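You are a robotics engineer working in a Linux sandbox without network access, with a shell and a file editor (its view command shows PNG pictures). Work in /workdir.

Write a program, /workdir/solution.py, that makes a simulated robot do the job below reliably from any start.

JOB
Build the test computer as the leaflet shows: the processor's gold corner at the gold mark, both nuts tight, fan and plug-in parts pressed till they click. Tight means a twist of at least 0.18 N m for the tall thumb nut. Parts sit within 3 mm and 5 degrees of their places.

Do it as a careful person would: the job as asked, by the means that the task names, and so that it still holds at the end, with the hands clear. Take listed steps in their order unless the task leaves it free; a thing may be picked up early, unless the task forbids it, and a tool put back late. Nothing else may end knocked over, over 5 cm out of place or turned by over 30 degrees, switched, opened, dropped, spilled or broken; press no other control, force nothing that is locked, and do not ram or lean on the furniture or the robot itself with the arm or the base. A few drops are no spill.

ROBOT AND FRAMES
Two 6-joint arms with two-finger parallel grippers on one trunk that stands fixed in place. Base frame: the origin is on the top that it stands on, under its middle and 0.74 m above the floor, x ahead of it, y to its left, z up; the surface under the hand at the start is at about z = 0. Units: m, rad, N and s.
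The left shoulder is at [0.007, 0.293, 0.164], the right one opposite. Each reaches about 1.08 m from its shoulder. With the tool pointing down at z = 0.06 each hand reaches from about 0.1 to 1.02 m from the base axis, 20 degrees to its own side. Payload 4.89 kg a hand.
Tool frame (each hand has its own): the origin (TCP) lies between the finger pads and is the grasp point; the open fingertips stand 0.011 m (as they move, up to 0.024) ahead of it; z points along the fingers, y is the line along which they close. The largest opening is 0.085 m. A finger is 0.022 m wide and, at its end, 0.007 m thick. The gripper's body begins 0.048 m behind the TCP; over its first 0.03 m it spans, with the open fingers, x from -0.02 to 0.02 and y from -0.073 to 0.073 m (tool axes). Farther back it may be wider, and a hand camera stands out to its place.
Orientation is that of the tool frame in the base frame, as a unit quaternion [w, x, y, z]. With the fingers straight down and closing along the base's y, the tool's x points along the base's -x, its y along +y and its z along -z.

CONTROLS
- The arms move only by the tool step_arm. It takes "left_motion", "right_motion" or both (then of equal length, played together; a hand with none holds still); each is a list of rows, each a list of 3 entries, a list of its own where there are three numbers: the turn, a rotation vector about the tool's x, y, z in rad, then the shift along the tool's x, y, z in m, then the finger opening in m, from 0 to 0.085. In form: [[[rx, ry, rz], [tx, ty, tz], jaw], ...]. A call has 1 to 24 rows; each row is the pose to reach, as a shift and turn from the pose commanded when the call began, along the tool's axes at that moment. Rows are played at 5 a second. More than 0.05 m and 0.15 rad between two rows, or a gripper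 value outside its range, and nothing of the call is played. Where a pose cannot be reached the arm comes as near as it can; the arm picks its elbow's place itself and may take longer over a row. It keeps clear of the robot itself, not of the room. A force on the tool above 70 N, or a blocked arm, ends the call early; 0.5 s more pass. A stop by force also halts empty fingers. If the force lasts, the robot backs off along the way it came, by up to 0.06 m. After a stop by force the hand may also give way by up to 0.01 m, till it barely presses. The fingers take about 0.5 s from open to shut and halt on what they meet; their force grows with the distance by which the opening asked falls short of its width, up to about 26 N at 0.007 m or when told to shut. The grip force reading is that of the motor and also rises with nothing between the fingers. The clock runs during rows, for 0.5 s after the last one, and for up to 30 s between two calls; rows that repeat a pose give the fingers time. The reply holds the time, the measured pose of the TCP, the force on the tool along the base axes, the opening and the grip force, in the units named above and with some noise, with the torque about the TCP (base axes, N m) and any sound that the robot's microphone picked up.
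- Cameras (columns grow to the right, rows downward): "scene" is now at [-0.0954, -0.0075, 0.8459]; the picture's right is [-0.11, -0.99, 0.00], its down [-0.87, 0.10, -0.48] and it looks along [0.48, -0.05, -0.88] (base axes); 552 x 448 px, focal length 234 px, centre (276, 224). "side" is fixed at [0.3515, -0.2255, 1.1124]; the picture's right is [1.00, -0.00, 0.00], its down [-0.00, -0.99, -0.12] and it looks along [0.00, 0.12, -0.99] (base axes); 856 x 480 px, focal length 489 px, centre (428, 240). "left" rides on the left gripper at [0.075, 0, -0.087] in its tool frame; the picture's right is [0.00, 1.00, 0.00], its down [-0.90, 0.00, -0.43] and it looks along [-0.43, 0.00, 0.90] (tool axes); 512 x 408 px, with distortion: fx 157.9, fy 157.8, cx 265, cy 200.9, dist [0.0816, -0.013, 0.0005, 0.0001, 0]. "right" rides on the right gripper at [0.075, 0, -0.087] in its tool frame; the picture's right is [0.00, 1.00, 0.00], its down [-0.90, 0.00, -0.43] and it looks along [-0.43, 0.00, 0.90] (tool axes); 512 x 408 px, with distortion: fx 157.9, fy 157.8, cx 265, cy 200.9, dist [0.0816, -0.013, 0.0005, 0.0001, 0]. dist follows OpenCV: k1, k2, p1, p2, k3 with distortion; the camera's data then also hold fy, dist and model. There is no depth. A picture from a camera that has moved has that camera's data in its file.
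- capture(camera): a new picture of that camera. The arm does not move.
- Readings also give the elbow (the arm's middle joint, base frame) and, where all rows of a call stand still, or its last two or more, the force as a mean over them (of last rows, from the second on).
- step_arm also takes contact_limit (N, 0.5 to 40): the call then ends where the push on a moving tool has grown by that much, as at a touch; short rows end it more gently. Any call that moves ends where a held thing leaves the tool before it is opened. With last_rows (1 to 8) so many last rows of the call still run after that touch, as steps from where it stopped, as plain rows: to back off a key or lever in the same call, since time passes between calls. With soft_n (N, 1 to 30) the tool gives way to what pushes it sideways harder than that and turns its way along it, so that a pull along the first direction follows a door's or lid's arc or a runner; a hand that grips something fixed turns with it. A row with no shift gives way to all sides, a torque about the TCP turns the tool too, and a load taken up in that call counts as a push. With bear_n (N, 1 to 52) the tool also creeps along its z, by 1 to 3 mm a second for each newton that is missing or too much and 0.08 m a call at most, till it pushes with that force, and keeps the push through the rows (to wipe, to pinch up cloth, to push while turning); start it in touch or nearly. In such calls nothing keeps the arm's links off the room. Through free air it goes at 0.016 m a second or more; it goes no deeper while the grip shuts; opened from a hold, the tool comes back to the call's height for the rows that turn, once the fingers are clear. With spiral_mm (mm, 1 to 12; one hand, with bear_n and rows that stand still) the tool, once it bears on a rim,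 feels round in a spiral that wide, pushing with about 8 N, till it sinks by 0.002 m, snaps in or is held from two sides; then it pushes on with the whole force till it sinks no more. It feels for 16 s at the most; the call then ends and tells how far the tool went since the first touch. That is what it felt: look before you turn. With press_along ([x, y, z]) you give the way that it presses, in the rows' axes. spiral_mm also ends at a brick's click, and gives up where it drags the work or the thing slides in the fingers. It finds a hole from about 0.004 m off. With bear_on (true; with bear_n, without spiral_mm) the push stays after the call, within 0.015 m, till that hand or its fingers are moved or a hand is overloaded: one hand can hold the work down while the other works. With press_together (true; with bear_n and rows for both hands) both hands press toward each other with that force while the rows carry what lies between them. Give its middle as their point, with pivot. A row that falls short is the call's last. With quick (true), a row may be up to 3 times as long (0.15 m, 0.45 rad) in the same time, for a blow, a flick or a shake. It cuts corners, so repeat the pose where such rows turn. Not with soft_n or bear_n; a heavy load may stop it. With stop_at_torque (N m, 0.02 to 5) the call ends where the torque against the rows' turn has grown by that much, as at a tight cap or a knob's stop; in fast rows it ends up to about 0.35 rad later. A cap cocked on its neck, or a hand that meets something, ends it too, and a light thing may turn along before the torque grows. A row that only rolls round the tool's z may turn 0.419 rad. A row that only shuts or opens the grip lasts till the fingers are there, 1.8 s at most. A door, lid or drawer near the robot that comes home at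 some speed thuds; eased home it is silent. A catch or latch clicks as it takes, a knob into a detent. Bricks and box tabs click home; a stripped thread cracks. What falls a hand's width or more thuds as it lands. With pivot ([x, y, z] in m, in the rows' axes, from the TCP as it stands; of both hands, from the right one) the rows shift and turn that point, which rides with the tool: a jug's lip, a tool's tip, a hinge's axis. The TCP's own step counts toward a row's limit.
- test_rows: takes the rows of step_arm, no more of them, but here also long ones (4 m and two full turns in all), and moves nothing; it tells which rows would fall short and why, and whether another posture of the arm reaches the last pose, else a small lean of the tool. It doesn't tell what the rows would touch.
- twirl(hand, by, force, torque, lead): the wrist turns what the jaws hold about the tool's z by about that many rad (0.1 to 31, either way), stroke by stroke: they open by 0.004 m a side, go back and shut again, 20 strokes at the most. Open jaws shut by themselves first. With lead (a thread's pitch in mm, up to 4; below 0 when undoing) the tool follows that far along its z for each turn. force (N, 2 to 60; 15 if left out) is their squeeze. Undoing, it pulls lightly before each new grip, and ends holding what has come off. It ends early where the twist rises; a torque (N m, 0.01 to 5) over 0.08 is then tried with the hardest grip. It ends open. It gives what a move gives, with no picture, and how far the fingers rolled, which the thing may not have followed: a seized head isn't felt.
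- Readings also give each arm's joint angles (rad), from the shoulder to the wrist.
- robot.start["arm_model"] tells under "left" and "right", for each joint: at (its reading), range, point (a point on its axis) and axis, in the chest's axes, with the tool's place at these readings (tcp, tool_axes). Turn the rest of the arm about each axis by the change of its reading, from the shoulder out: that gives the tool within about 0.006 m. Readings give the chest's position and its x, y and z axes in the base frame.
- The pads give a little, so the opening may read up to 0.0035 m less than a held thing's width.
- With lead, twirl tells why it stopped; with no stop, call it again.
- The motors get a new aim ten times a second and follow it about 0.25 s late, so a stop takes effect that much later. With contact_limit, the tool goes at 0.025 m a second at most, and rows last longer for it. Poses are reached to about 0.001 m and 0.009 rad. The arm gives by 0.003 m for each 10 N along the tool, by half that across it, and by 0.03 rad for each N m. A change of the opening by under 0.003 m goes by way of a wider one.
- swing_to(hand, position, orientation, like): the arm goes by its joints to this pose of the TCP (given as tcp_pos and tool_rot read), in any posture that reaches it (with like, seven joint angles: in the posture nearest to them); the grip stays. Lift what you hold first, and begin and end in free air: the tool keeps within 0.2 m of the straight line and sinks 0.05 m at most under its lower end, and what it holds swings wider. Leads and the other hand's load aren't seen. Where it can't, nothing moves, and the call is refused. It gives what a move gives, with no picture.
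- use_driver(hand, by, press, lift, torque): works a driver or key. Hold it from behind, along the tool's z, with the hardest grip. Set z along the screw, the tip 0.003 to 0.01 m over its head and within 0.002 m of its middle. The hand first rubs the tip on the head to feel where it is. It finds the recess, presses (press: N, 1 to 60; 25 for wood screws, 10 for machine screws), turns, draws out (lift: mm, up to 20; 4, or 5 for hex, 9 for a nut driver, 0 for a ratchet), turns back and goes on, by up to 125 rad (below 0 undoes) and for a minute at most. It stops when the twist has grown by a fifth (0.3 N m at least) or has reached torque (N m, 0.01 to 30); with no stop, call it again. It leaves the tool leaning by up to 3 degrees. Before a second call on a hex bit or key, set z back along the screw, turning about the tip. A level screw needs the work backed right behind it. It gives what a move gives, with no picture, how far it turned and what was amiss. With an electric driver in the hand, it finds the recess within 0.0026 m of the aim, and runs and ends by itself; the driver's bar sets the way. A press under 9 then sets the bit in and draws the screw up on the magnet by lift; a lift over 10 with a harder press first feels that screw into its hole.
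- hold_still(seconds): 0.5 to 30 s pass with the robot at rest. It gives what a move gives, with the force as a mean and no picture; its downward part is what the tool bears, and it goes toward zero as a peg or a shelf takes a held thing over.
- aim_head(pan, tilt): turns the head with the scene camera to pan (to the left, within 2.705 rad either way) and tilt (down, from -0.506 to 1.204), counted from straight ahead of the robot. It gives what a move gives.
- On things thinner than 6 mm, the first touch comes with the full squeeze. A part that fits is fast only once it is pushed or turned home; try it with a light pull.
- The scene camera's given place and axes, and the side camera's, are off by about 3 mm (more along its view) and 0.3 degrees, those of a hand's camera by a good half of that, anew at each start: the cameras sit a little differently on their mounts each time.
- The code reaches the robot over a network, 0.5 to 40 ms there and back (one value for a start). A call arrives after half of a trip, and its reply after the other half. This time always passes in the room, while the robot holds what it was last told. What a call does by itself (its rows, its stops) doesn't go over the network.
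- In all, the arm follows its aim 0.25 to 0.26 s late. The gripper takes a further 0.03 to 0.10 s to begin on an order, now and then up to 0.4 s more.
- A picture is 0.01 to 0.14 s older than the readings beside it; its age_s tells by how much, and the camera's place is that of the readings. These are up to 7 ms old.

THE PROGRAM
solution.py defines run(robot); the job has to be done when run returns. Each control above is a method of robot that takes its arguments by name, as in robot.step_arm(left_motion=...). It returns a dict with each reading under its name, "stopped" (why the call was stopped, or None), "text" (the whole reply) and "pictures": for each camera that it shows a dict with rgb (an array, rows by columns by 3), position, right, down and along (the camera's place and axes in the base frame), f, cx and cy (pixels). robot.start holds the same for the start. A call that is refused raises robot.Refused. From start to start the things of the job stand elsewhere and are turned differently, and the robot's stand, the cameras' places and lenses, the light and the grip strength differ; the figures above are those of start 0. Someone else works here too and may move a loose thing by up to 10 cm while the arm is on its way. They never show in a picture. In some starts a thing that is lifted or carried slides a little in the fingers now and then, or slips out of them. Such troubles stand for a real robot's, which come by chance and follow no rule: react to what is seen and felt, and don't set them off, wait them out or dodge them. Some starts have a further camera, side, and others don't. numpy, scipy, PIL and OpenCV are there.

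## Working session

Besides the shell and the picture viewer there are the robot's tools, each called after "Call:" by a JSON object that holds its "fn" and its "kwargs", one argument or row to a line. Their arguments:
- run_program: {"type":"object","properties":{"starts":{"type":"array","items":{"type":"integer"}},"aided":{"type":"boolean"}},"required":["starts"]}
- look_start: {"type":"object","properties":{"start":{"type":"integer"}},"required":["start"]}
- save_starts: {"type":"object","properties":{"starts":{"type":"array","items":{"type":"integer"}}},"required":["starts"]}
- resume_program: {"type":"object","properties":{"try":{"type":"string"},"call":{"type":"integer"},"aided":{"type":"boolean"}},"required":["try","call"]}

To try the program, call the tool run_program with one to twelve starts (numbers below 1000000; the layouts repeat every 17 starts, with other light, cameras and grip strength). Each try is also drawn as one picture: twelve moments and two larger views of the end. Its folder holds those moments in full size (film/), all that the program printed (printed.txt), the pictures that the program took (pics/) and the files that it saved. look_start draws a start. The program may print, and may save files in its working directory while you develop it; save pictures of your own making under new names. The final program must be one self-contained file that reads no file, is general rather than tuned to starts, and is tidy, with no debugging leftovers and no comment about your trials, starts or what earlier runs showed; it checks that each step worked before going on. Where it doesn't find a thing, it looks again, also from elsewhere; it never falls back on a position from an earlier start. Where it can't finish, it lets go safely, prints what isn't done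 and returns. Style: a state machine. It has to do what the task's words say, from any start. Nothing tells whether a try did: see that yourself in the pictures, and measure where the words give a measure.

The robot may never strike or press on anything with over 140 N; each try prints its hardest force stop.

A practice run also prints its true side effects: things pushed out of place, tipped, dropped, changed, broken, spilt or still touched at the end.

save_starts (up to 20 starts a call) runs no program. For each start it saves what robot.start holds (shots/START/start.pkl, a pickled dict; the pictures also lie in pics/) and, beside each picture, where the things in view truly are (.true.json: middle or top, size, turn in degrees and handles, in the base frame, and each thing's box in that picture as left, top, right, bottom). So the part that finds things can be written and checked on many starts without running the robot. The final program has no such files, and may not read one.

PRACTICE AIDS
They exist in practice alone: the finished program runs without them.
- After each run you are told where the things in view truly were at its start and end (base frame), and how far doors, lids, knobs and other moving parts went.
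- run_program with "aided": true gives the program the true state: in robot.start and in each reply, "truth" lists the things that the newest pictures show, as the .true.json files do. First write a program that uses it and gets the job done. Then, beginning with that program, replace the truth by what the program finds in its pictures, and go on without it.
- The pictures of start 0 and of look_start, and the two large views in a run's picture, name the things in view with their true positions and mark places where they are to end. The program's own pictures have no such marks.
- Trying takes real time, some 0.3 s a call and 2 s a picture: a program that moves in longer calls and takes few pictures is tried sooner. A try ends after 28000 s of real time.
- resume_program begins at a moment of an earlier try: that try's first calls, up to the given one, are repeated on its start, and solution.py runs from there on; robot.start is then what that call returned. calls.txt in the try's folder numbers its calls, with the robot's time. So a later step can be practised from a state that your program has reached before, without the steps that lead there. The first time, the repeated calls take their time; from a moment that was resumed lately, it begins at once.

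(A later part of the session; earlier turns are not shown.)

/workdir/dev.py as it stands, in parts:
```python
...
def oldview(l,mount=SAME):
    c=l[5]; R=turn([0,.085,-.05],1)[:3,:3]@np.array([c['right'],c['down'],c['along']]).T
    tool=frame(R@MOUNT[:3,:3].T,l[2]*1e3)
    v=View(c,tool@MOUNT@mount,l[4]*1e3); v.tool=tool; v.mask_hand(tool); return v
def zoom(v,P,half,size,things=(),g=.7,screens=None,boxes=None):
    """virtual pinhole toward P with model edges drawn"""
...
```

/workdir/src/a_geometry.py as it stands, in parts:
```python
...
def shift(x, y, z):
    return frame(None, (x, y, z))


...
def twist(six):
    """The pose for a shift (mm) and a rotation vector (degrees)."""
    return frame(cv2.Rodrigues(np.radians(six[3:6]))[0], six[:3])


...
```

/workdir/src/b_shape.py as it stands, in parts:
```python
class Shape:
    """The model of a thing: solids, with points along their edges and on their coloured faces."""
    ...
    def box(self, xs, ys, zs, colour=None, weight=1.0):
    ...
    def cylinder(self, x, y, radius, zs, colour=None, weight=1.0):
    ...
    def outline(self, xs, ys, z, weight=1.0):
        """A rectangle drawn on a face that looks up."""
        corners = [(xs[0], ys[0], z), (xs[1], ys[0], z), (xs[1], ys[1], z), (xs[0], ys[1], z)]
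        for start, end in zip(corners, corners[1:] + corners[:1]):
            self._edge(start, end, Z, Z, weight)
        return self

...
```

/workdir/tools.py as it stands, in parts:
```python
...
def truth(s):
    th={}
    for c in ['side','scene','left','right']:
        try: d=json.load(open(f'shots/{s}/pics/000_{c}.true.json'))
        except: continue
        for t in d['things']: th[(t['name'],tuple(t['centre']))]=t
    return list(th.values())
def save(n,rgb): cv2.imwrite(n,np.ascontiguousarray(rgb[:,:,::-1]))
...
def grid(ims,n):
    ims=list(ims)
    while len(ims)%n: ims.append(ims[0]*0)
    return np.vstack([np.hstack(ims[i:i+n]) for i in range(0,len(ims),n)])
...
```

```bash
cd /workdir; cat xp_common.py xp1.py dev.py tools.py
```

```text
import pickle,time
np.set_printoptions(precision=2,suppress=True,linewidth=200)
LOG=[]
STD=('time_s','_tcp_pos','_tool_rot','_force','_torque','_opening','_joint','_elbow','joints allow','chest ','head pan')
_call=Rig.call
def call(self,control,**a):
    r=_call(self,control,**a); self.last=r
    h=self.left if ('left_motion' in a or a.get('hand')=='left') else self.right
    extra=[l for l in r['text'].split('\n') if not any(k in l.split(':')[0] for k in STD)]
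    self.n=getattr(self,'n',0)+1
    if extra or self.loud: print('  #%d'%self.n,control,'t',r['time_s'],h.tool[:3,3],'F',h.force,'T',h.torque,'open %.1f'%h.opening,extra or '')
    return r
Rig.call=call; Rig.loud=False
def snap(h,tag):
    v=h.look(); h.rig.n=getattr(h.rig,'n',0)+1; LOG.append((tag,h.side,v.rgb.astype(np.uint8),v.tool,v.opening,v.focal,v.centre,v.dist,h.mount,h.rig.left.tool,h.rig.right.tool)); return v
def dump(): pickle.dump(LOG,open('log.pkl','wb'))
def top(x,y,tipz,yaw,w): return shift(x,y,tipz+tip_depth(w))@turn(Z,yaw)@DOWN
def over(h,goal,z=170):
    a=h.aim.copy(); a[2,3]=max(z,a[2,3]); b=goal.copy(); b[2,3]=max(z,b[2,3])
    h.play((straight(h.aim,a,25) if a[2,3]>h.aim[2,3]+1 else [])+straight(a,b)+straight(b,goal))
def pick(h,G,w,clear=8):
    h.jaw=w+clear; over(h,raised(G,25)); h.move(raised(G,4),10); h.settle(G); h.set_jaw(0); print('gripped',h.opening,h.force,difference(h.tool,G))
    h.move(raised(G,20),5)
def probe(h,G,fr,to,lim,step=1.):
    """rows one by one from fr to to (mm above G)"""
    out=[]
    for z in np.arange(fr,to-1e-6,-step):
        h.move(raised(G,z),wait=1); out.append((round(z,1),round(h.tool[2,3]-G[2,3],1),round(h.force[2],1),np.round(h.force[:2]).tolist()))
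        if h.force[2]>lim: break
    print('probe (cmd,z,Fz)',' '.join('%s/%s/%s%s'%(a,b,c,d if max(map(abs,d))>1 else '') for a,b,c,d in out))
def truth(h,name): return [t for t in h.rig.robot.capture(camera='side')['truth'] if name in t['name']] if 0 else ''
def run(robot):
    rig=Rig(robot); L,R=rig.hands; B=np.array([330,-85])
    L.mount=MOUNT@twist(np.array([1.66,1.56,.1,-.06,.035,.05])); R.mount=MOUNT@twist(np.array([.81,2.09,-.37,0,-.15,-.16]))
    over(R,top(380,-430,250,0,85),270)
    over(L,top(450,30,250,0,85),270)
    def put(h,G,hover,fr,to,lim,tag,w,step=1.):
        over(h,raised(G,60)); snap(h,tag); h.move(raised(G,hover+4)); h.settle(raised(G,hover)); print(tag,'hover',difference(h.tool,raised(G,hover)),h.force)
        s=h.move(raised(G,fr),1.5,contact_limit=5); print('  guarded',s,h.tool[2,3]-G[2,3],h.force)
        probe(h,G,min(fr,h.tool[2,3]-G[2,3]),to,lim,step)
    def leave(h,w,tag):
        h.move(raised(h.tool,0.),wait=1); h.set_jaw(w+6); h.move(raised(h.aim,45),10); snap(h,tag+'_done'); dump()
    pick(L,top(265,105,16.5,0,37.5),37.5); put(L,top(365,-50+-7,16.5+8,0,37.5),14,2,-4,8,'cpu',37.5); leave(L,37.5,'cpu')
    pick(L,top(265,175,19,0,37.5),37.5); put(L,top(365,-57,19+12.5,0,37.5),10,2,-4,8,'cu',37.5); leave(L,37.5,'cu')
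    pick(L,top(176,-73.9,12,-17.8+90,50),50); put(L,top(365,-57,12+39,90,50),22,2,-4,10,'cooler',50); leave(L,50,'cooler')
    for (x,y),sy in (((386,81.1),75),((467,146),-19)):
        pick(L,top(x,y,36.5,0,25),25); G=top(365,-85+sy,36.5-8+44,90,25); put(L,G,15,12,-3,6,'nut',25)
        rig.loud=True
        for k in range(4):
            r=rig.call('twirl',hand='left',by=12,force=15,torque=0.25,lead=1.0); L.aim=L.tool; L.jaw=min(85,L.opening); print(L.tool[2,3]-G[2,3],untwist(L.tool@inverse(G))[3:],L.joints,r['stopped'])
            if 'twist' in r['text'] or r['stopped']: break
        rig.loud=False; leave(L,28,'nut')
    dump()
import glob,pickle,json
exec(''.join(open(f).read() for f in sorted(glob.glob('/workdir/src/[a-f]_*.py'))))
from tools import grid,gam,save
np.set_printoptions(precision=2,suppress=True,linewidth=170)
def oldview(l,mount=SAME):
    c=l[5]; R=turn([0,.085,-.05],1)[:3,:3]@np.array([c['right'],c['down'],c['along']]).T
    tool=frame(R@MOUNT[:3,:3].T,l[2]*1e3)
    v=View(c,tool@MOUNT@mount,l[4]*1e3); v.tool=tool; v.mask_hand(tool); return v
def zoom(v,P,half,size,things=(),g=.7,screens=None,boxes=None):
    """virtual pinhole toward P with model edges drawn"""
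    P=np.array(P,float); d=unit(P-v.eye); dist=norm(P-v.eye); up=v.pose[:3,1]
    r=unit(np.cross(d,up)); dn=np.cross(d,r)
    t=(np.arange(size)+.5)/size*2*half-half; U,V=np.meshgrid(t,t)
    im=gam(np.clip(v.sample(v.rgb,v.project(P+U[...,None]*r+V[...,None]*dn),cv2.INTER_CUBIC),0,255),g).copy()
    def put(Q,col):
        Q=Q-v.eye; s=dist/np.maximum(Q@d,1e-3)
        for a,b in zip((Q@r*s+half)/(2*half)*size,(Q@dn*s+half)/(2*half)*size):
            if 0<=a<size and 0<=b<size: im[int(b),int(a)]=col
    for sh,T in things:
        e=sh.edges_from(carry(inverse(T),v.eye)); e=e[v.sees(carry(T,e[:,:3]),screens)]
        for k in (-.15,0,.15): put(carry(T,e[:,:3]+k*e[:,3:6]),(255,0,255))
    if boxes is not None: put(wire(boxes),(255,255,0))
    return im
def wire(B,n=40):
    out=[]
    for T,h in zip(B.poses,B.halves):
        for k in range(3):
            for a,b in itertools.product((-1,1),repeat=2):
                p=np.zeros((n,3)); p[:,k]=np.linspace(-1,1,n); p[:,k-1]=a; p[:,k-2]=b; out.append(carry(T,p*h))
    return np.vstack(out)
def fitdims(views,make,x0,T,slack=2.,reaches=(2,1.5,1.2,1.2),screens=None):
    """fit the parameters of make(*x) (sample counts fixed by finite differences of nearest edges)"""
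    x=np.array(x0,float); slack=np.broadcast_to(slack,x.shape)
    for reach in reaches:
        sh=make(*x); D=[]
        for k in range(len(x)):
            for h in (1e-3,-1e-3):
                s2=make(*(x+h*np.eye(len(x))[k]))
                if s2.edges.shape==sh.edges.shape: break
            D.append((s2.edges[:,:3]-sh.edges[:,:3])/h)
        D=np.array(D); idx={tuple(p):i for i,p in enumerate(sh.edges[:,:3])}
        J=[];E=[];W=[]
        for n_,v in enumerate(views):
            Tv=T[n_] if isinstance(T,list) else T
            pts,found,nrm,ln,cl,off=match_edges(v,sh,Tv,reach,screens)
            if not len(pts): continue
            ii=[idx[tuple(p)] for p in pts]; p0=v.project(carry(Tv,pts))
            J.append(np.array([((v.project(carry(Tv,pts+.01*d[ii]))-p0)*nrm).sum(1)/.01 for d in D]).T); E.append(-off); W.append(ln*cl)
        J,E,W=np.vstack(J),np.concatenate(E),np.concatenate(W); dx=0*x
        for wd in (reach,.5*reach,.35*reach,.3*reach):
            w=W/(1+((E+J@dx)/wd)**2)**2; N=J.T@(J*w[:,None])+np.diag(1/slack**2); dx=-np.linalg.solve(N,J.T@(E*w)+(x-x0)/slack**2)
        x=x+dx
    return x,float(np.round(np.median(abs(E+J@dx)),2))
def posed(sh,T):
    s=Shape(); s.boxes=sh.boxes.at(T); e=sh.edges.copy(); e[:,:3]=carry(T,e[:,:3])
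    for k in (3,6,9): e[:,k:k+3]=e[:,k:k+3]@T[:3,:3].T
    s.edges=e; return s
def fitboth(views,make,x0,T0,slack=1.5,reaches=(3,2.5,2,1.5,1.2,1.2),ps=(3,3,3,5,5,5),screens=None):
    n=len(x0); x,e=fitdims(views,lambda *x: posed(make(*x[:n]),nudged(T0,x[n:])),list(x0)+[0]*6,SAME,np.r_[np.broadcast_to(slack,n),ps],reaches,screens)
    return x[:n],nudged(T0,x[n:]),e
import cv2,numpy as np,json,pickle,glob
def loadpic(base):
    c=json.load(open(base+'.json'))
    for k in ('position','right','down','along','dist'):
        if k in c: c[k]=np.array(c[k],float)
    c['rgb']=cv2.imread(base+'.png')[:,:,::-1].copy()
    return c
def project(c,P):
    P=np.asarray(P,float)-c['position']
    z=P@c['along']; x=P@c['right']/z; y=P@c['down']/z
    if 'dist' in c:
        k1,k2,p1,p2,k3=c['dist']; r2=x*x+y*y
        g=1+k1*r2+k2*r2*r2+k3*r2**3
        x,y=x*g+2*p1*x*y+p2*(r2+2*x*x), y*g+p1*(r2+2*y*y)+2*p2*x*y
    return np.stack([c['f']*x+c['cx'],c.get('fy',c['f'])*y+c['cy']],-1)
def ortho(c,x0,x1,y0,y1,z,res):
    xs=np.arange(x1,x0,-res); ys=np.arange(y1,y0,-res)
    X,Y=np.meshgrid(xs,ys,indexing='ij')
    uv=project(c,np.stack([X,Y,np.full_like(X,z)],-1)).astype(np.float32)
    return cv2.remap(c['rgb'],uv[...,0],uv[...,1],cv2.INTER_CUBIC)
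def truth(s):
    th={}
    for c in ['side','scene','left','right']:
        try: d=json.load(open(f'shots/{s}/pics/000_{c}.true.json'))
        except: continue
        for t in d['things']: th[(t['name'],tuple(t['centre']))]=t
    return list(th.values())
def save(n,rgb): cv2.imwrite(n,np.ascontiguousarray(rgb[:,:,::-1]))
def crop(c,P,half,size,up=None):
    """virtual pinhole view toward P, spanning +-half metres at P's distance"""
    P=np.array(P,float); d=P-c['position']; dist=np.linalg.norm(d); d/=dist
    up=-np.array(c['down'])*-1 if up is None else np.array(up,float)
    r=np.cross(d,up); r/=np.linalg.norm(r); dn=np.cross(d,r)
    g=np.linspace(-half,half,size); U,V=np.meshgrid(g,g)
    uv=project(c,P+U[...,None]*r+V[...,None]*dn).astype(np.float32)
    return cv2.remap(c['rgb'],uv[...,0],uv[...,1],cv2.INTER_CUBIC)
def grid(ims,n):
    ims=list(ims)
    while len(ims)%n: ims.append(ims[0]*0)
    return np.vstack([np.hstack(ims[i:i+n]) for i in range(0,len(ims),n)])
def gam(im,g=0.7): return (255*(im/255.)**g).astype(np.uint8)
from scipy.spatial.transform import Rotation as Rot
a_=np.radians(25.52); NOM=np.array([[0,1,0],[-np.cos(a_),0,-np.sin(a_)],[-np.sin(a_),0,np.cos(a_)]]).T
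def RR(c): return np.array([c['right'],c['down'],c['along']]).T
def fixcam(c,tcp,x):
    c=dict(c); R=RR(c); R=Rot.from_rotvec(np.radians([0,.085,-.05])).as_matrix()@R
    c['position']=tcp+R@NOM.T@[.075,0,-.087]+R@x[:3]; R=R@Rot.from_rotvec(x[3:]).as_matrix()
    c['right'],c['down'],c['along']=R.T; return c
CAL0=np.r_[np.array([1.66,1.56,.1])*1e-3,np.radians([-.06,.035,.05])]
def plane(c,O,A,B,ra,rb,res):
    """picture of plane O+a*A+b*B (mm), a to the right, b up"""
    a=np.arange(ra[0],ra[1],res)+res/2; b=np.arange(rb[1],rb[0],-res)-res/2
    U,V=np.meshgrid(a,b); P=(np.array(O,float)+U[...,None]*np.array(A,float)+V[...,None]*np.array(B,float))*1e-3
    uv=project(c,P).astype(np.float32); im=cv2.remap(c['rgb'],uv[...,0],uv[...,1],cv2.INTER_CUBIC).astype(np.float32)
    bad=(uv[...,0]<1)|(uv[...,0]>510)|(uv[...,1]<1)|(uv[...,1]>406)|((P-c['position'])@c['along']<0.02)
    return im,bad,uv
def ticks(im,ra,rb,res,step=10,sa=1):
    im=np.ascontiguousarray(np.clip(im,0,255).astype(np.uint8))
    for a in range(int(np.ceil(ra[0]/step))*step,int(ra[1]),step):
        u=int((a-ra[0])/res)
        for b in range(int(np.ceil(rb[0]/step))*step,int(rb[1]),step):
            v=int((rb[1]-b)/res); cv2.circle(im,(u,v),1,(255,0,255),-1)
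        cv2.putText(im,str(a*sa),(u-10,12),0,.4,(255,255,0),1)
    for b in range(int(np.ceil(rb[0]/step))*step,int(rb[1]),step): cv2.putText(im,str(b),(0,int((rb[1]-b)/res)+4),0,.4,(255,255,0),1)
    return im
def fused(C,O,A,B,ra,rb,res):
    S=[]
    for c in C:
        im,bad,uv=plane(c,O,A,B,ra,rb,res); bad|=uv[...,1]>218; im[bad]=np.nan; S.append(im.astype(np.float16))
    S=np.sort(np.array(S),0); n=(~np.isnan(S[...,0])).sum(0); i=np.maximum(n-1,0)//2
    return np.nan_to_num(np.take_along_axis(S,i[None,...,None],0)[0].astype(np.float32))
```

View /workdir/start0/pics/000_side.png

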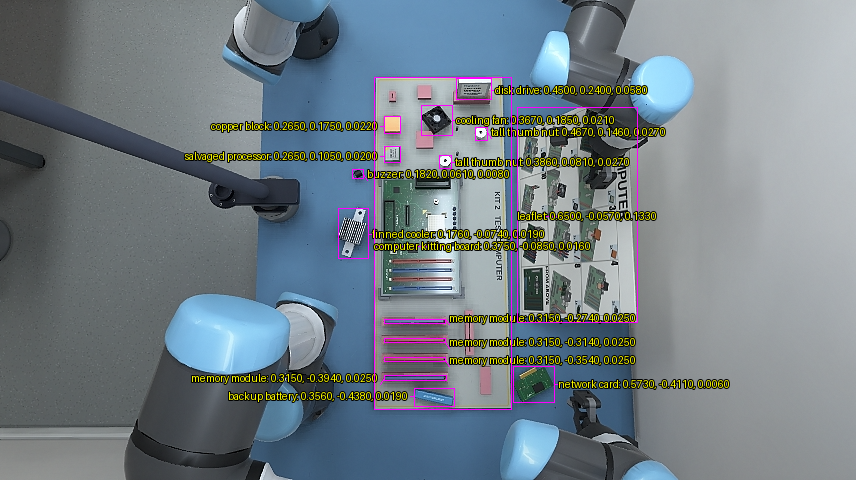

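```bash
cd /workdir; ls runs/004*; ls runs/004*/film v; python -c "
from tools import *
for t in truth(0): print(t)
"; cat runs/004*/calls.txt | head -20
```

```text
calls.txt
film
film.png
log.pkl
pics
printed.txt
solution.py
runs/004_start0/film:
00_0s.png
01_16s.png
02_29s.png
03_46s.png
04_66s.png
05_84s.png
06_97s.png
07_116s.png
08_211s.png
09_324s.png
10_427s.png
11_492s.png

v:
a.png
b.png
leaf.png
m0.png
m1.png
m2.png
{'name': 'salvaged processor', 'centre': [0.265, 0.105, 0.02], 'size': [0.038, 0.038, 0.005], 'yaw': -90.0, 'tilt': 0, 'foot_top_z': [0.018, 0.023]}
{'name': 'copper block', 'centre': [0.265, 0.175, 0.022], 'size': [0.038, 0.038, 0.008], 'yaw': -90.0, 'tilt': 0, 'foot_top_z': [0.018, 0.026]}
{'name': 'finned cooler', 'centre': [0.176, -0.074, 0.019], 'size': [0.114, 0.05, 0.037], 'yaw': -108.0, 'tilt': 0, 'foot_top_z': [0.0, 0.037]}
{'name': 'backup battery', 'centre': [0.356, -0.438, 0.019], 'size': [0.085, 0.018, 0.021], 'yaw': -13.0, 'tilt': 0, 'foot_top_z': [0.008, 0.029], 'box': [257, -8, 276, 39]}
{'name': 'tall thumb nut', 'centre': [0.386, 0.081, 0.027], 'size': [0.026, 0.026, 0.038], 'yaw': -56.0, 'tilt': 0, 'foot_top_z': [0.008, 0.046]}
{'name': 'tall thumb nut', 'centre': [0.467, 0.146, 0.027], 'size': [0.026, 0.026, 0.038], 'yaw': 148.0, 'tilt': 0, 'foot_top_z': [0.008, 0.046]}
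{'name': 'cooling fan', 'centre': [0.367, 0.185, 0.021], 'size': [0.05, 0.05, 0.015], 'yaw': -54.0, 'tilt': 13, 'foot_top_z': [0.008, 0.034]}
{'name': 'memory module', 'centre': [0.315, -0.314, 0.025], 'size': [0.006, 0.133, 0.034], 'yaw': -90.0, 'tilt': 2, 'foot_top_z': [0.008, 0.042], 'box': [352, -10, 367, 17]}
{'name': 'memory module', 'centre': [0.315, -0.274, 0.025], 'size': [0.006, 0.133, 0.034], 'yaw': -90.0, 'tilt': 2, 'foot_top_z': [0.008, 0.042], 'box': [381, -11, 400, 15]}
{'name': 'memory module', 'centre': [0.315, -0.354, 0.025], 'size': [0.006, 0.133, 0.034], 'yaw': -90.0, 'tilt': 2, 'foot_top_z': [0.008, 0.042], 'box': [324, -9, 336, 18]}
{'name': 'memory module', 'centre': [0.315, -0.394, 0.025], 'size': [0.006, 0.133, 0.034], 'yaw': -90.0, 'tilt': 2, 'foot_top_z': [0.008, 0.042], 'box': [296, -8, 306, 18]}
{'name': 'network card', 'centre': [0.573, -0.411, 0.006], 'size': [0.08, 0.017, 0.053], 'yaw': 25.0, 'tilt': 90, 'foot_top_z': [-0.007, 0.019], 'box': [261, 132, 295, 175]}
{'name': 'buzzer', 'centre': [0.182, 0.061, 0.008], 'size': [0.017, 0.017, 0.023], 'yaw': 117.0, 'tilt': 91, 'foot_top_z': [0.0, 0.017]}
{'name': 'disk drive', 'centre': [0.45, 0.24, 0.058], 'size': [0.012, 0.07, 0.1], 'yaw': -90.0, 'tilt': 0, 'foot_top_z': [0.008, 0.108]}
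{'name': 'leaflet', 'centre': [0.65, -0.057, 0.133], 'size': [0.42, 0.193, 0.265], 'yaw': -91.0, 'tilt': 0, 'foot_top_z': [0.0, 0.265], 'box': [332, 137, 535, 334]}
{'name': 'computer kitting board', 'centre': [0.375, -0.085, 0.016], 'size': [0.76, 0.3, 0.032], 'yaw': -90.0, 'tilt': 0, 'foot_top_z': [0.0, 0.032], 'box': [250, -13, 533, 130]}
1 1.8 s step_arm
2 3.7 s step_arm
3 5.8 s step_arm
4 7.0 s step_arm
5 8.1 s step_arm
6 9.0 s step_arm
7 9.9 s step_arm
8 10.9 s step_arm
9 12.0 s step_arm
10 13.3 s step_arm
11 16.3 s step_arm
12 16.3 s capture
13 17.0 s step_arm
14 18.2 s step_arm
15 19.1 s step_arm
16 20.0 s step_arm
17 20.9 s step_arm
18 23.3 s step_arm
19 24.2 s step_arm
20 25.1 s step_arm
```

View /workdir/v/leaf.png

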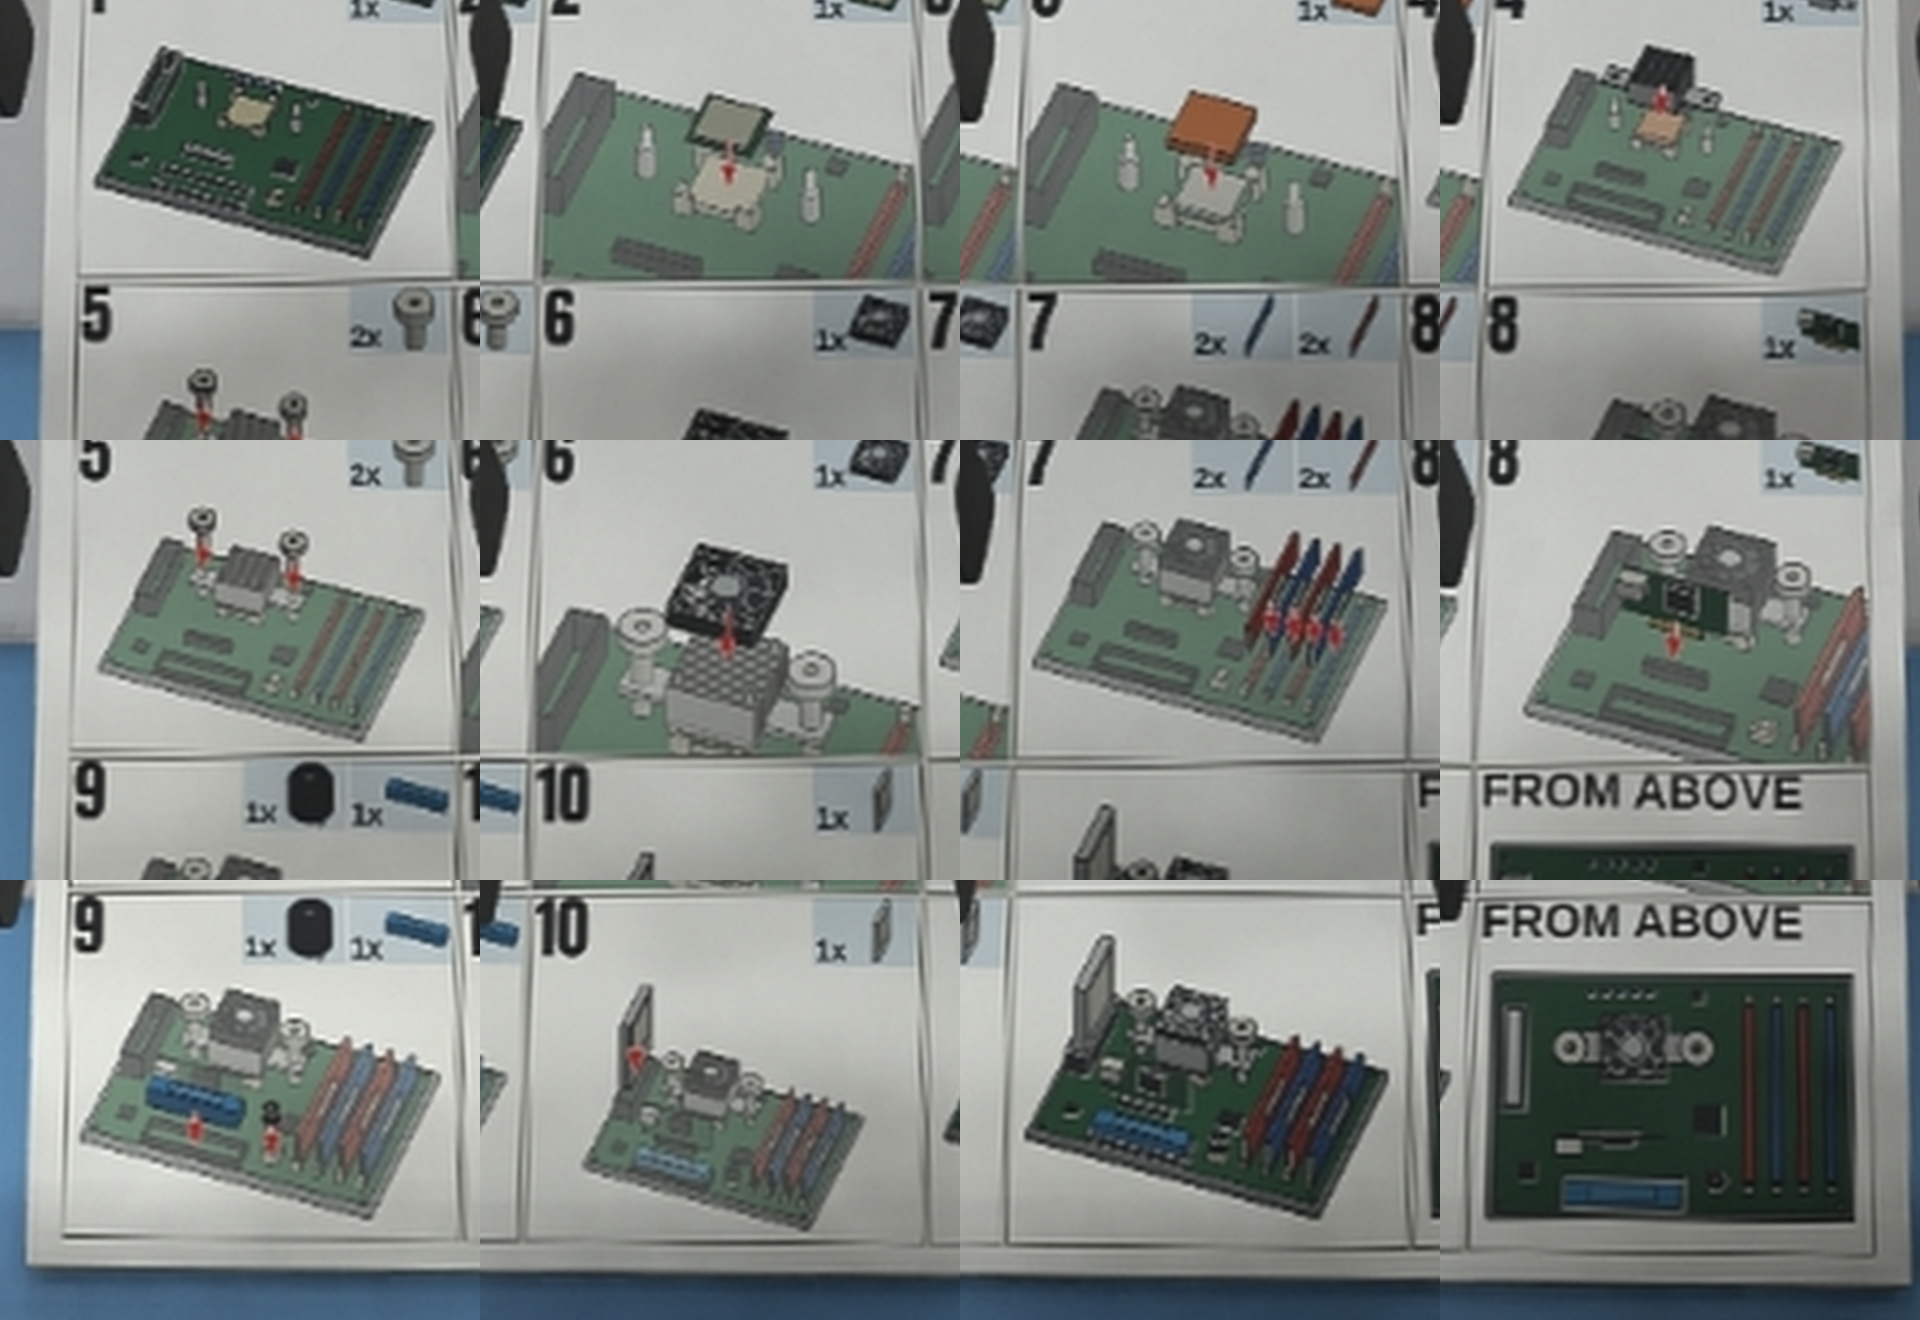

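```bash
cd /workdir; cat m2.py m3.py m4.py | cut -c1-260; python -c "
import pickle
L=pickle.load(open('runs/003_start0/log.pkl','rb'))
print([(i,l[0],l[1]) for i,l in enumerate(L)])
d=pickle.load(open('shots/0/start.pkl','rb'))
print(d['arm_model']); print([k for k in d]); print(d['text'])
"
```

```text
from dev import *
L=pickle.load(open('runs/003_start0/log.pkl','rb'))
M=twist(np.array([1.66,1.56,.1,-.06,.035,.05]))
def VV(*tags,M=M): return [oldview(l,M) for l in L if l[0] in tags]
V=VV('bed','bedobl','bedtop','cpu','hold','fan','nut','disk')
BED=shift(330,-85,0)
def rect(x,y,a,b,z): return Shape().outline((x-a/2,x+a/2),(y-b/2,y+b/2),z)
def two(x,y,a,b,z,a2,b2): return Shape().outline((x-a/2,x+a/2),(y-b/2,y+b/2),z).outline((x-a2/2,x+a2/2),(y-b2/2,y+b2/2),z)
def cyl(x,y,r,z0,z1): return Shape(1).cylinder(x,y,r,(z0,z1))
def box(x,y,a,b,z0,z1): return Shape().box((x-a/2,x+a/2),(y-b/2,y+b/2),(z0,z1))
def cpu(x,y,a,z1,b,z2): return box(x,y,a,a,18,z1).box((x-b/2,x+b/2),(y-b/2,y+b/2),(z1,z2))
def nut(x,y,r,z0,z1,r2,r3): return cyl(x,y,r,z0,z1).cylinder(x,y,r2,(8,z0)).ring(x,y,z1,r3)
def lat(x,a,b,z):
    s=Shape(1)
    for y in (-58,-78,-98,-118):
        for k in(-1,1): s.outline((2+k*x-a/2,2+k*x+a/2),(y-b/2,y+b/2),z)
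    return s
F=dict(bay=(two,(32,112,78,20,50,72,14)),chip2=(rect,(-55,104,14,14,21.5)),lat=(lat,(70,4,6,34)),
 cpu=(cpu,(-65,190,37.5,20,30,23)),cu=(box,(-65,260,38,38,18,26)),h1=(box,(10,226,40,40,8,18)),h2=(box,(10,340,32,32,8,18)),h3=(box,(-65,330,15,24,8,17)),h3s=(rect,(-65,330,3,11,17)),
 p1=(cyl,(85,190,2,8,26)),p2=(cyl,(85,250,2,8,26)),nut=(nut,(56,166,13,36,46,6,3.5)),disk=(box,(120,325,70,12,28,108)),dh=(box,(120,325,86,28,8,30)),kit=(box,(45,0,300,760,0,8)),line=(two,(45,0,292,752,8,288,748)))
out={}
for k,(f,x0) in F.items():
    x,e=fitdims(V,f,x0,BED,3,(3,2.5,2,1.5,1.2,1.2)); print(k,x,e); out[k]=f(*x)
# right camera
RV=VV('mem','bat','cardhold','card',M=SAME)
S=Shape()
for y in (-58,-78,-98,-118): S.outline((-64,68),(y-4.05,y+4.05),27).outline((-62.3,66.3),(y-1.9,y+1.9),27)
S.outline((-103.5,193.5),(-380,380),8,0); S.outline((-105,195),(-380,380),8)
x=adjust([(v,S) for v in RV],lambda x,v,s: inverse(v.pose@twist(x))@BED,np.zeros(6),[2,2,2,.2,.2,.2],(4,3,2,1.5,1.2)); print(x); MR=twist(x[0])
RV=VV('mem','bat','cardhold','card',M=MR)
def rep(x,y,a,b,z0,z1):
    s=Shape()
    for k in range(4): s.box((x-a/2,x+a/2),(y-40*k-b/2,y-40*k+b/2),(z0,z1))
    return s
F=dict(mh=(rep,(-15,-190,146,18,8,24)),mm=(rep,(-15,-189,128,6,24,42)),ch=(box,(105,-215,18,100,8,28)),chs=(rect,(105,-215,3,82,28)),bh=(box,(140,-320,26,60,8,14)))
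for k,(f,x0) in F.items():
    x,e=fitdims(RV,f,x0,BED,3,(3,2.5,2,1.5,1.2,1.2)); print(k,x,e); out[k]=f(*x)
T=[(s,BED) for s in out.values()]
save('v/a.png',grid([zoom(V[20],(310,130,20),100,640,T),zoom(V[24],(400,200,20),100,640,T),zoom(V[18],(380,130,20),90,640,T),zoom(RV[0],(315,-330,20),100,640,T),zoom(RV[2],(315,-330,20),100,640,T),zoom(RV[6],(440,-340,20),100,640,T)],3))
pickle.dump(MR,open('MR.pkl','wb'))
from dev import *
L=pickle.load(open('runs/003_start0/log.pkl','rb'))
M=twist(np.array([1.66,1.56,.1,-.06,.035,.05])); MR=pickle.load(open('MR.pkl','rb'))
def VV(*tags,M=M): return [oldview(l,M) for l in L if l[0] in tags]
V=VV('bed','bedobl','bedtop','cpu','nut')
BED=shift(330,-85,0)
def two(x,y,a,b,z,a2,b2): return Shape().outline((x-a/2,x+a/2),(y-b/2,y+b/2),z).outline((x-a2/2,x+a2/2),(y-b2/2,y+b2/2),z)
R=[]
for z in (44,47,50,53,56):
  for y in (106,109,112,115):
    x,e=fitdims(V,two,(30,y,78,20,z,72,14),BED,3,(3,2,1.5,1.2)); R.append((e,x))
for e,x in sorted(R,key=lambda r:r[0])[:3]: print(e,x)
ims=[zoom(V[18],(360,30,40),60,480,[(two(*min(R,key=lambda r:r[0])[1]),BED)])]
def fan(a,h,r,hub,c,hr):
    s=Shape().box((-a/2,a/2),(-a/2,a/2),(0,h)).ring(0,0,h,r).ring(0,0,h,hub)
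    for i,j in itertools.product((-1,1),repeat=2): s.ring(i*c,j*c,h,hr)
    return s
def cooler(a,b,z1,z2,ew,el,ez,hy,hr,px,py,pz):
    s=Shape().box((-a/2,a/2),(-b/2,b/2),(0,z2)).box((-ew/2,ew/2),(-el/2,el/2),(ez-z1,ez)).ring(0,hy,ez,hr).ring(0,-hy,ez,hr)
    return s.cylinder(px,py,1.5,(z2,pz)).cylinder(-px,-py,1.5,(z2,pz))
def card(l,h,tl,th,t0,c0,c1,c2,c3):
    s=Shape().box((-.8,.8),(-l/2,l/2),(0,h)).box((-.8,.8),(t0-tl/2,t0+tl/2),(-th,0)).box((.8,2.5),(c0,c1),(c2,c3)); return s
def buz(r,h,py,pr,pl): return Shape(1).cylinder(0,0,r,(0,h)).cylinder(0,py,pr,(-pl,0)).cylinder(0,-py,pr,(-pl,0))
def bat(a,l,h): return Shape().box((-a/2,a/2),(-l/2,l/2),(0,h))
def best(views,f,x0,Ts,**k):
    R=[fitboth(views,f,x0,T,**k) for T in Ts]; x,T,e=min(R,key=lambda r:r[2]); print(f.__name__,x,untwist(T),e,'axes',T[:3,:3].T.round(2).tolist()); return f(*x),T
v=VV('fan','cpu','hold'); s,T=best(v,fan,(50,15,23.5,8,20,2.2),[shift(367,185,21)@turn(unit([np.cos(a),np.sin(a),0]),13)@turn(Z,-54)@shift(0,0,-7.5) for a in np.arange(0,6.2,.8)]); ims+=[zoom(v[k],T[:3,3],45,480,[(s,T)]) for k in (0,6)]
v=VV('cooler','buzzer','bed'); s,T=best(v,cooler,(50,50,2.5,30,18,114,5,47,3.5,20,20,37),[shift(176,-74,0)@turn(Z,-18)],ps=(3,3,.01,.01,.01,5),slack=3); ims+=[zoom(v[k],T[:3,3]+[0,0,15],60,480,[(s,T)]) for k in (16,17,19)]
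v=VV('buzzer'); s,T=best(v,buz,(8.5,15,4,1.3,8),[shift(182,61,8.5)@turn(Z,117+a)@turn(X,90)@turn(Z,90)@shift(0,0,-3.5) for a in (0,180)]); ims+=[zoom(v[k],T[:3,3],20,480,[(s,T)]) for k in (0,1)]
v=VV('card',M=MR); s,T=best(v,card,(80,45,40,8,0,-17,6,26,44),[shift(573,-411,6)@turn(Z,25+a)@turn(X,90)@turn(Z,90+b)@shift(0,0,-18.5) for a in (0,180) for b in (-9,0,9)],ps=(5,5,5,9,9,9),slack=3); ims+=[zoom(v[k],T[:3,3],60,480,[(s,T)]) for k in (0,1)]
v=VV('bat',M=MR)[1:]+VV('cardhold',M=MR); s,T=best(v,bat,(18,85,21),[shift(384,-428,8)@turn(Z,-12+90)],ps=(3,3,.01,.01,.01,5)); ims+=[zoom(v[k],T[:3,3],60,480,[(s,T)]) for k in (1,2)]
save('v/a.png',grid(ims,4))
from dev import *
L=pickle.load(open('runs/003_start0/log.pkl','rb'))
M=twist(np.array([1.66,1.56,.1,-.06,.035,.05])); MR=pickle.load(open('MR.pkl','rb'))
G=[oldview(l,MR) for l in L if l[0]=='grip']; P=[l for l in L if l[0]=='L']; J=[oldview(l,M) for l in L if l[0]=='jaw']
ims=[]
for k in (0,1,4):
    T=frame(P[k][2],P[k][1]*1e3); ims.append(zoom(G[k],carry(T,[0,0,-50]),100,640,g=.5,boxes=hand_boxes(P[k][3]*1e3).at(T)))
for k in (0,1,2):
    v=J[k]; im=gam(v.rgb,.5).copy(); U,V=np.meshgrid(np.arange(512),np.arange(408)); 
    im=cv2.resize(im,None,fx=2.5,fy=2.5,interpolation=cv2.INTER_CUBIC); m=cv2.resize(v.free,None,fx=2.5,fy=2.5,interpolation=0)
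    im[cv2.morphologyEx(m,cv2.MORPH_GRADIENT,np.ones((2,2)))>0]=(255,0,255)
    for a,b in ((v.project(wire((pads(v.opening)+knuckles(v.opening)[[4,9]]).at(v.tool),60))+.5)*2.5).astype(int):
        if 0<=a<1280 and 0<=b<1020: im[b,a]=(255,255,0)
    ims.append(im[380:1020,340:980])
save('v/a.png',grid(ims,3))
[(0, 'bed', 'left'), (1, 'bed', 'left'), (2, 'bed', 'left'), (3, 'bed', 'left'), (4, 'bed', 'left'), (5, 'bed', 'left'), (6, 'bed', 'left'), (7, 'bed', 'left'), (8, 'bed', 'left'), (9, 'bed', 'left'), (10, 'bed', 'left'), (11, 'bed', 'left'), (12, 'bed', 'left'), (13, 'bed', 'left'), (14, 'bed', 'left'), (15, 'bed', 'left'), (16, 'bedobl', 'left'), (17, 'bedobl', 'left'), (18, 'bedobl', 'left'), (19, 'bedtop', 'left'), (20, 'cpu', 'left'), (21, 'cpu', 'left'), (22, 'cpu', 'left'), (23, 'hold', 'left'), (24, 'hold', 'left'), (25, 'hold', 'left'), (26, 'fan', 'left'), (27, 'fan', 'left'), (28, 'fan', 'left'), (29, 'nut', 'left'), (30, 'nut', 'left'), (31, 'nut', 'left'), (32, 'cooler', 'left'), (33, 'cooler', 'left'), (34, 'cooler', 'left'), (35, 'buzzer', 'left'), (36, 'buzzer', 'left'), (37, 'buzzer', 'left'), (38, 'disk', 'left'), (39, 'disk', 'left'), (40, 'mem', 'right'), (41, 'mem', 'right'), (42, 'mem', 'right'), (43, 'bat', 'right'), (44, 'bat', 'right'), (45, 'bat', 'right'), (46, 'cardhold', 'right'), (47, 'cardhold', 'right'), (48, 'cardhold', 'right'), (49, 'card', 'right'), (50, 'card', 'right'), (51, 'card', 'right'), (52, 'grip', 'right'), (53, 'L', array([0.3497, 0.0508, 0.2177])), (54, 'grip', 'right'), (55, 'jaw', 'left'), (56, 'L', array([0.3502, 0.0494, 0.22  ])), (57, 'grip', 'right'), (58, 'jaw', 'left'), (59, 'L', array([0.3499, 0.0494, 0.2195])), (60, 'grip', 'right'), (61, 'jaw', 'left'), (62, 'L', array([0.3501, 0.0498, 0.2206])), (63, 'grip',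 'right'), (64, 'jaw', 'left'), (65, 'L', array([0.3501, 0.0494, 0.2194])), (66, 'grip', 'right'), (67, 'jaw', 'left'), (68, 'L', array([0.3502, 0.0499, 0.22  ]))]
{'left': {'at': [0.39584, 0.47647, 0.0, 1.21999, 1.69646, 1.57045, 0.39584], 'range': [[-2.96706, 2.96706], [-1.65806, 1.95477], [0.0, 0.0], [0.03491, 2.86234], [-1.15192, 4.76475], [-2.96706, 2.96706], [-3.05433, 3.05433]], 'point': [[0.06, 0.42, 0.0], [0.0068, 0.2927, 0.0], [0.0068, 0.2927, 0.0], [0.2372, 0.3384, 0.3777], [0.596, 0.1884, 0.3285], [0.547, 0.0713, 0.3285], [0.6393, 0.0327, 0.2285]], 'axis': [[0.0, 0.0, -1.0], [0.3856, 0.9227, 0.0], [0.0, 0.0, 0.0], [0.3856, 0.9227, 0.0], [-0.3856, -0.9227, 0.0], [0.9227, -0.3856, 0.0], [0.0001, 0.0002, 1.0]], 'slides': [False, False, False, False, False, False, False], 'tcp': [0.6393, 0.0326, 0.0865], 'tool_axes': [[-1.0, 0.0, 0.0001], [0.0, 1.0, -0.0002], [-0.0001, -0.0002, -1.0]]}, 'right': {'at': [-0.30281, 0.06353, 0.0, 1.69402, 1.75755, 1.5708, -0.30281], 'range': [[-2.96706, 2.96706], [-1.65806, 1.95477], [0.0, 0.0], [0.03491, 2.86234], [-1.15192, 4.76475], [-2.96706, 2.96706], [-3.05433, 3.05433]], 'point': [[0.06, -0.42, 0.0], [0.1012, -0.2883, 0.0], [0.1012, -0.2883, 0.0], [0.0879, -0.4214, 0.4242], [0.4555, -0.5363, 0.3514], [0.4934, -0.415, 0.3514], [0.5888, -0.4449, 0.2514]], 'axis': [[0.0, 0.0, 1.0], [0.2983, 0.9545, 0.0], [0.0, 0.0, 0.0], [0.2983, 0.9545, 0.0], [-0.2983, -0.9545, 0.0], [-0.9545, 0.2983, 0.0001], [-0.0001, 0.0001, -1.0]], 'slides': [False, False, False, False, False, False, False], 'tcp': [0.5888, -0.4449, 0.1093], 'tool_axes': [[-1.0, 0.0, 0.0001], [0.0, 1.0, 0.0001], [-0.0001, 0.0001, -1.0]]}}
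['stopped', 'text', 'time_s', 'left_tcp_pos', 'left_tool_rot', 'left_force', 'left_torque', 'left_opening', 'left_grasp_force', 'left_joint angles', 'left_elbow', 'right_tcp_pos', 'right_tool_rot', 'right_force', 'right_torque', 'right_opening', 'right_grasp_force', 'right_joint angles', 'right_elbow', 'chest position', 'chest axes', 'head pan, tilt', 'pictures', 'arm_model']
time_s: 0.0
left_tcp_pos: [0.6392, 0.0325, 0.2505]
left_tool_rot: [0.0, 0.0, 1.0, 0.0]
left_force: [-0.1, -0.1, -0.6]
left_torque: [-0.04, -0.02, 0.02]
left_opening: 0.0851
left_grasp_force: 0.1
left_joint angles: [0.396, 0.476, 0.0, 1.22, 1.696, 1.571, 0.396]
left_elbow: [0.2383, 0.3384, 0.5385]
right_tcp_pos: [0.5888, -0.4449, 0.2733]
right_tool_rot: [0.0, 0.0, 1.0, 0.0]
right_force: [0.3, -0.4, 0.4]
right_torque: [0.01, 0.01, -0.03]
right_opening: 0.0851
right_grasp_force: 0.1
right_joint angles: [-0.304, 0.063, 0.0, 1.695, 1.758, 1.571, -0.304]
right_elbow: [0.0906, -0.4234, 0.5874]
chest position: [0.0002, 0.0001, 0.1642]
chest axes: [[1.0, 0.0, 0.0], [0.0, 1.0, 0.0], [0.0, 0.0, 1.0]]
head pan, tilt: [-0.115, 1.072]
```

```bash
cd /workdir; cat > src/d_models.py <<'EOF'


# ----------------------------------------------------------------------------
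# The kit. Fixed things are given in the frame of the mainboard: its middle on the table, with the base's axes.
# ----------------------------------------------------------------------------

GREEN, RED, BLUE, COPPER, DARK, PALE, GOLD, GREY = range(8)
CORNERS = list(itertools.product((-1, 1), repeat=2))
MEMORY_ROWS = (-58, -78, -98, -118)
STUDS = ((35, 75), (35, -19))


def around(middle, size):
    return middle - size / 2, middle + size / 2


def socket(shape, x, y, outer, mouth, top, colour):
    shape.box(around(x, outer[0]), around(y, outer[1]), (20, top), colour)
    shape.outline(around(x, mouth[0]), around(y, mouth[1]), top)


def mainboard_shape():
    shape = Shape(step=3.0, face_step=10.0).box((-85, 85), (-125, 125), (18, 20), GREEN, weight=0.3)
    for row, colour in zip(MEMORY_ROWS, (RED, BLUE, RED, BLUE)):
        socket(shape, 2, row, (132, 8.15), (128.6, 3.8), 27, colour)
        for end in (-67.8, 71.8):
            shape.box(around(end, 4.4), around(row, 5.9), (20, 33.7))
    socket(shape, -30, 45, (9, 48), (4.5, 43), 30, DARK)
    socket(shape, -71, 35, (25, 92), (21.4, 88.4), 29, None)
    socket(shape, 29.3, 115.7, (77.3, 19.4), (72, 14.1), 46, DARK)
    shape.box(around(-61, 14), around(-33, 16), (20, 29))
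    for y in (-29, -37):
        shape.outline(around(-61, 4.7), around(y, 4.7), 29)
    shape.box(around(35, 37), around(28, 37), (20, 26), PALE)
    for i, j in CORNERS:
        shape.box(sorted((35 + 19.5 * i, 35 + 23.25 * i)), sorted((28 + 11.75 * j, 28 + 23.25 * j)), (20, 33.7), weight=0.5)
        shape.box(sorted((35 + 11.75 * i, 35 + 23.25 * i)), sorted((28 + 19.5 * j, 28 + 23.25 * j)), (20, 33.7), weight=0.5)
    for x, y in STUDS:
        shape.cylinder(x, y, 5.5, (20, 39)).cylinder(x, y, 2.9, (39, 55.5))
    shape.box(around(-18, 22), around(-28, 22), (20, 21.6), DARK)
    shape.box(around(-55, 14), around(105, 14), (20, 21.6), DARK)
    return shape
EOF
cat > m5.py <<'EOF'
from dev import *
L=pickle.load(open('runs/003_start0/log.pkl','rb'))
M=twist(np.array([1.66,1.56,.1,-.06,.035,.05]))
def VV(*tags,M=M): return [oldview(l,M) for l in L if l[0] in tags]
V=VV('bed','bedobl','bedtop','cpu')
BED=shift(330,-85,0); S=mainboard_shape(); print(len(S.edges),len(S.boxes))
ims=[]
for k,P,h in ((18,(360,30,40),55),(17,(360,30,40),55),(16,(365,-57,30),45),(5,(365,-57,30),45),(19,(330,-85,20),140),(6,(270,-110,25),45)):
    ims.append(zoom(V[k],P,h,600,[(S,BED)],g=.6))
save('v/a.png',grid(ims,3))
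EOF
python m5.py
```

```text
3798 32
```

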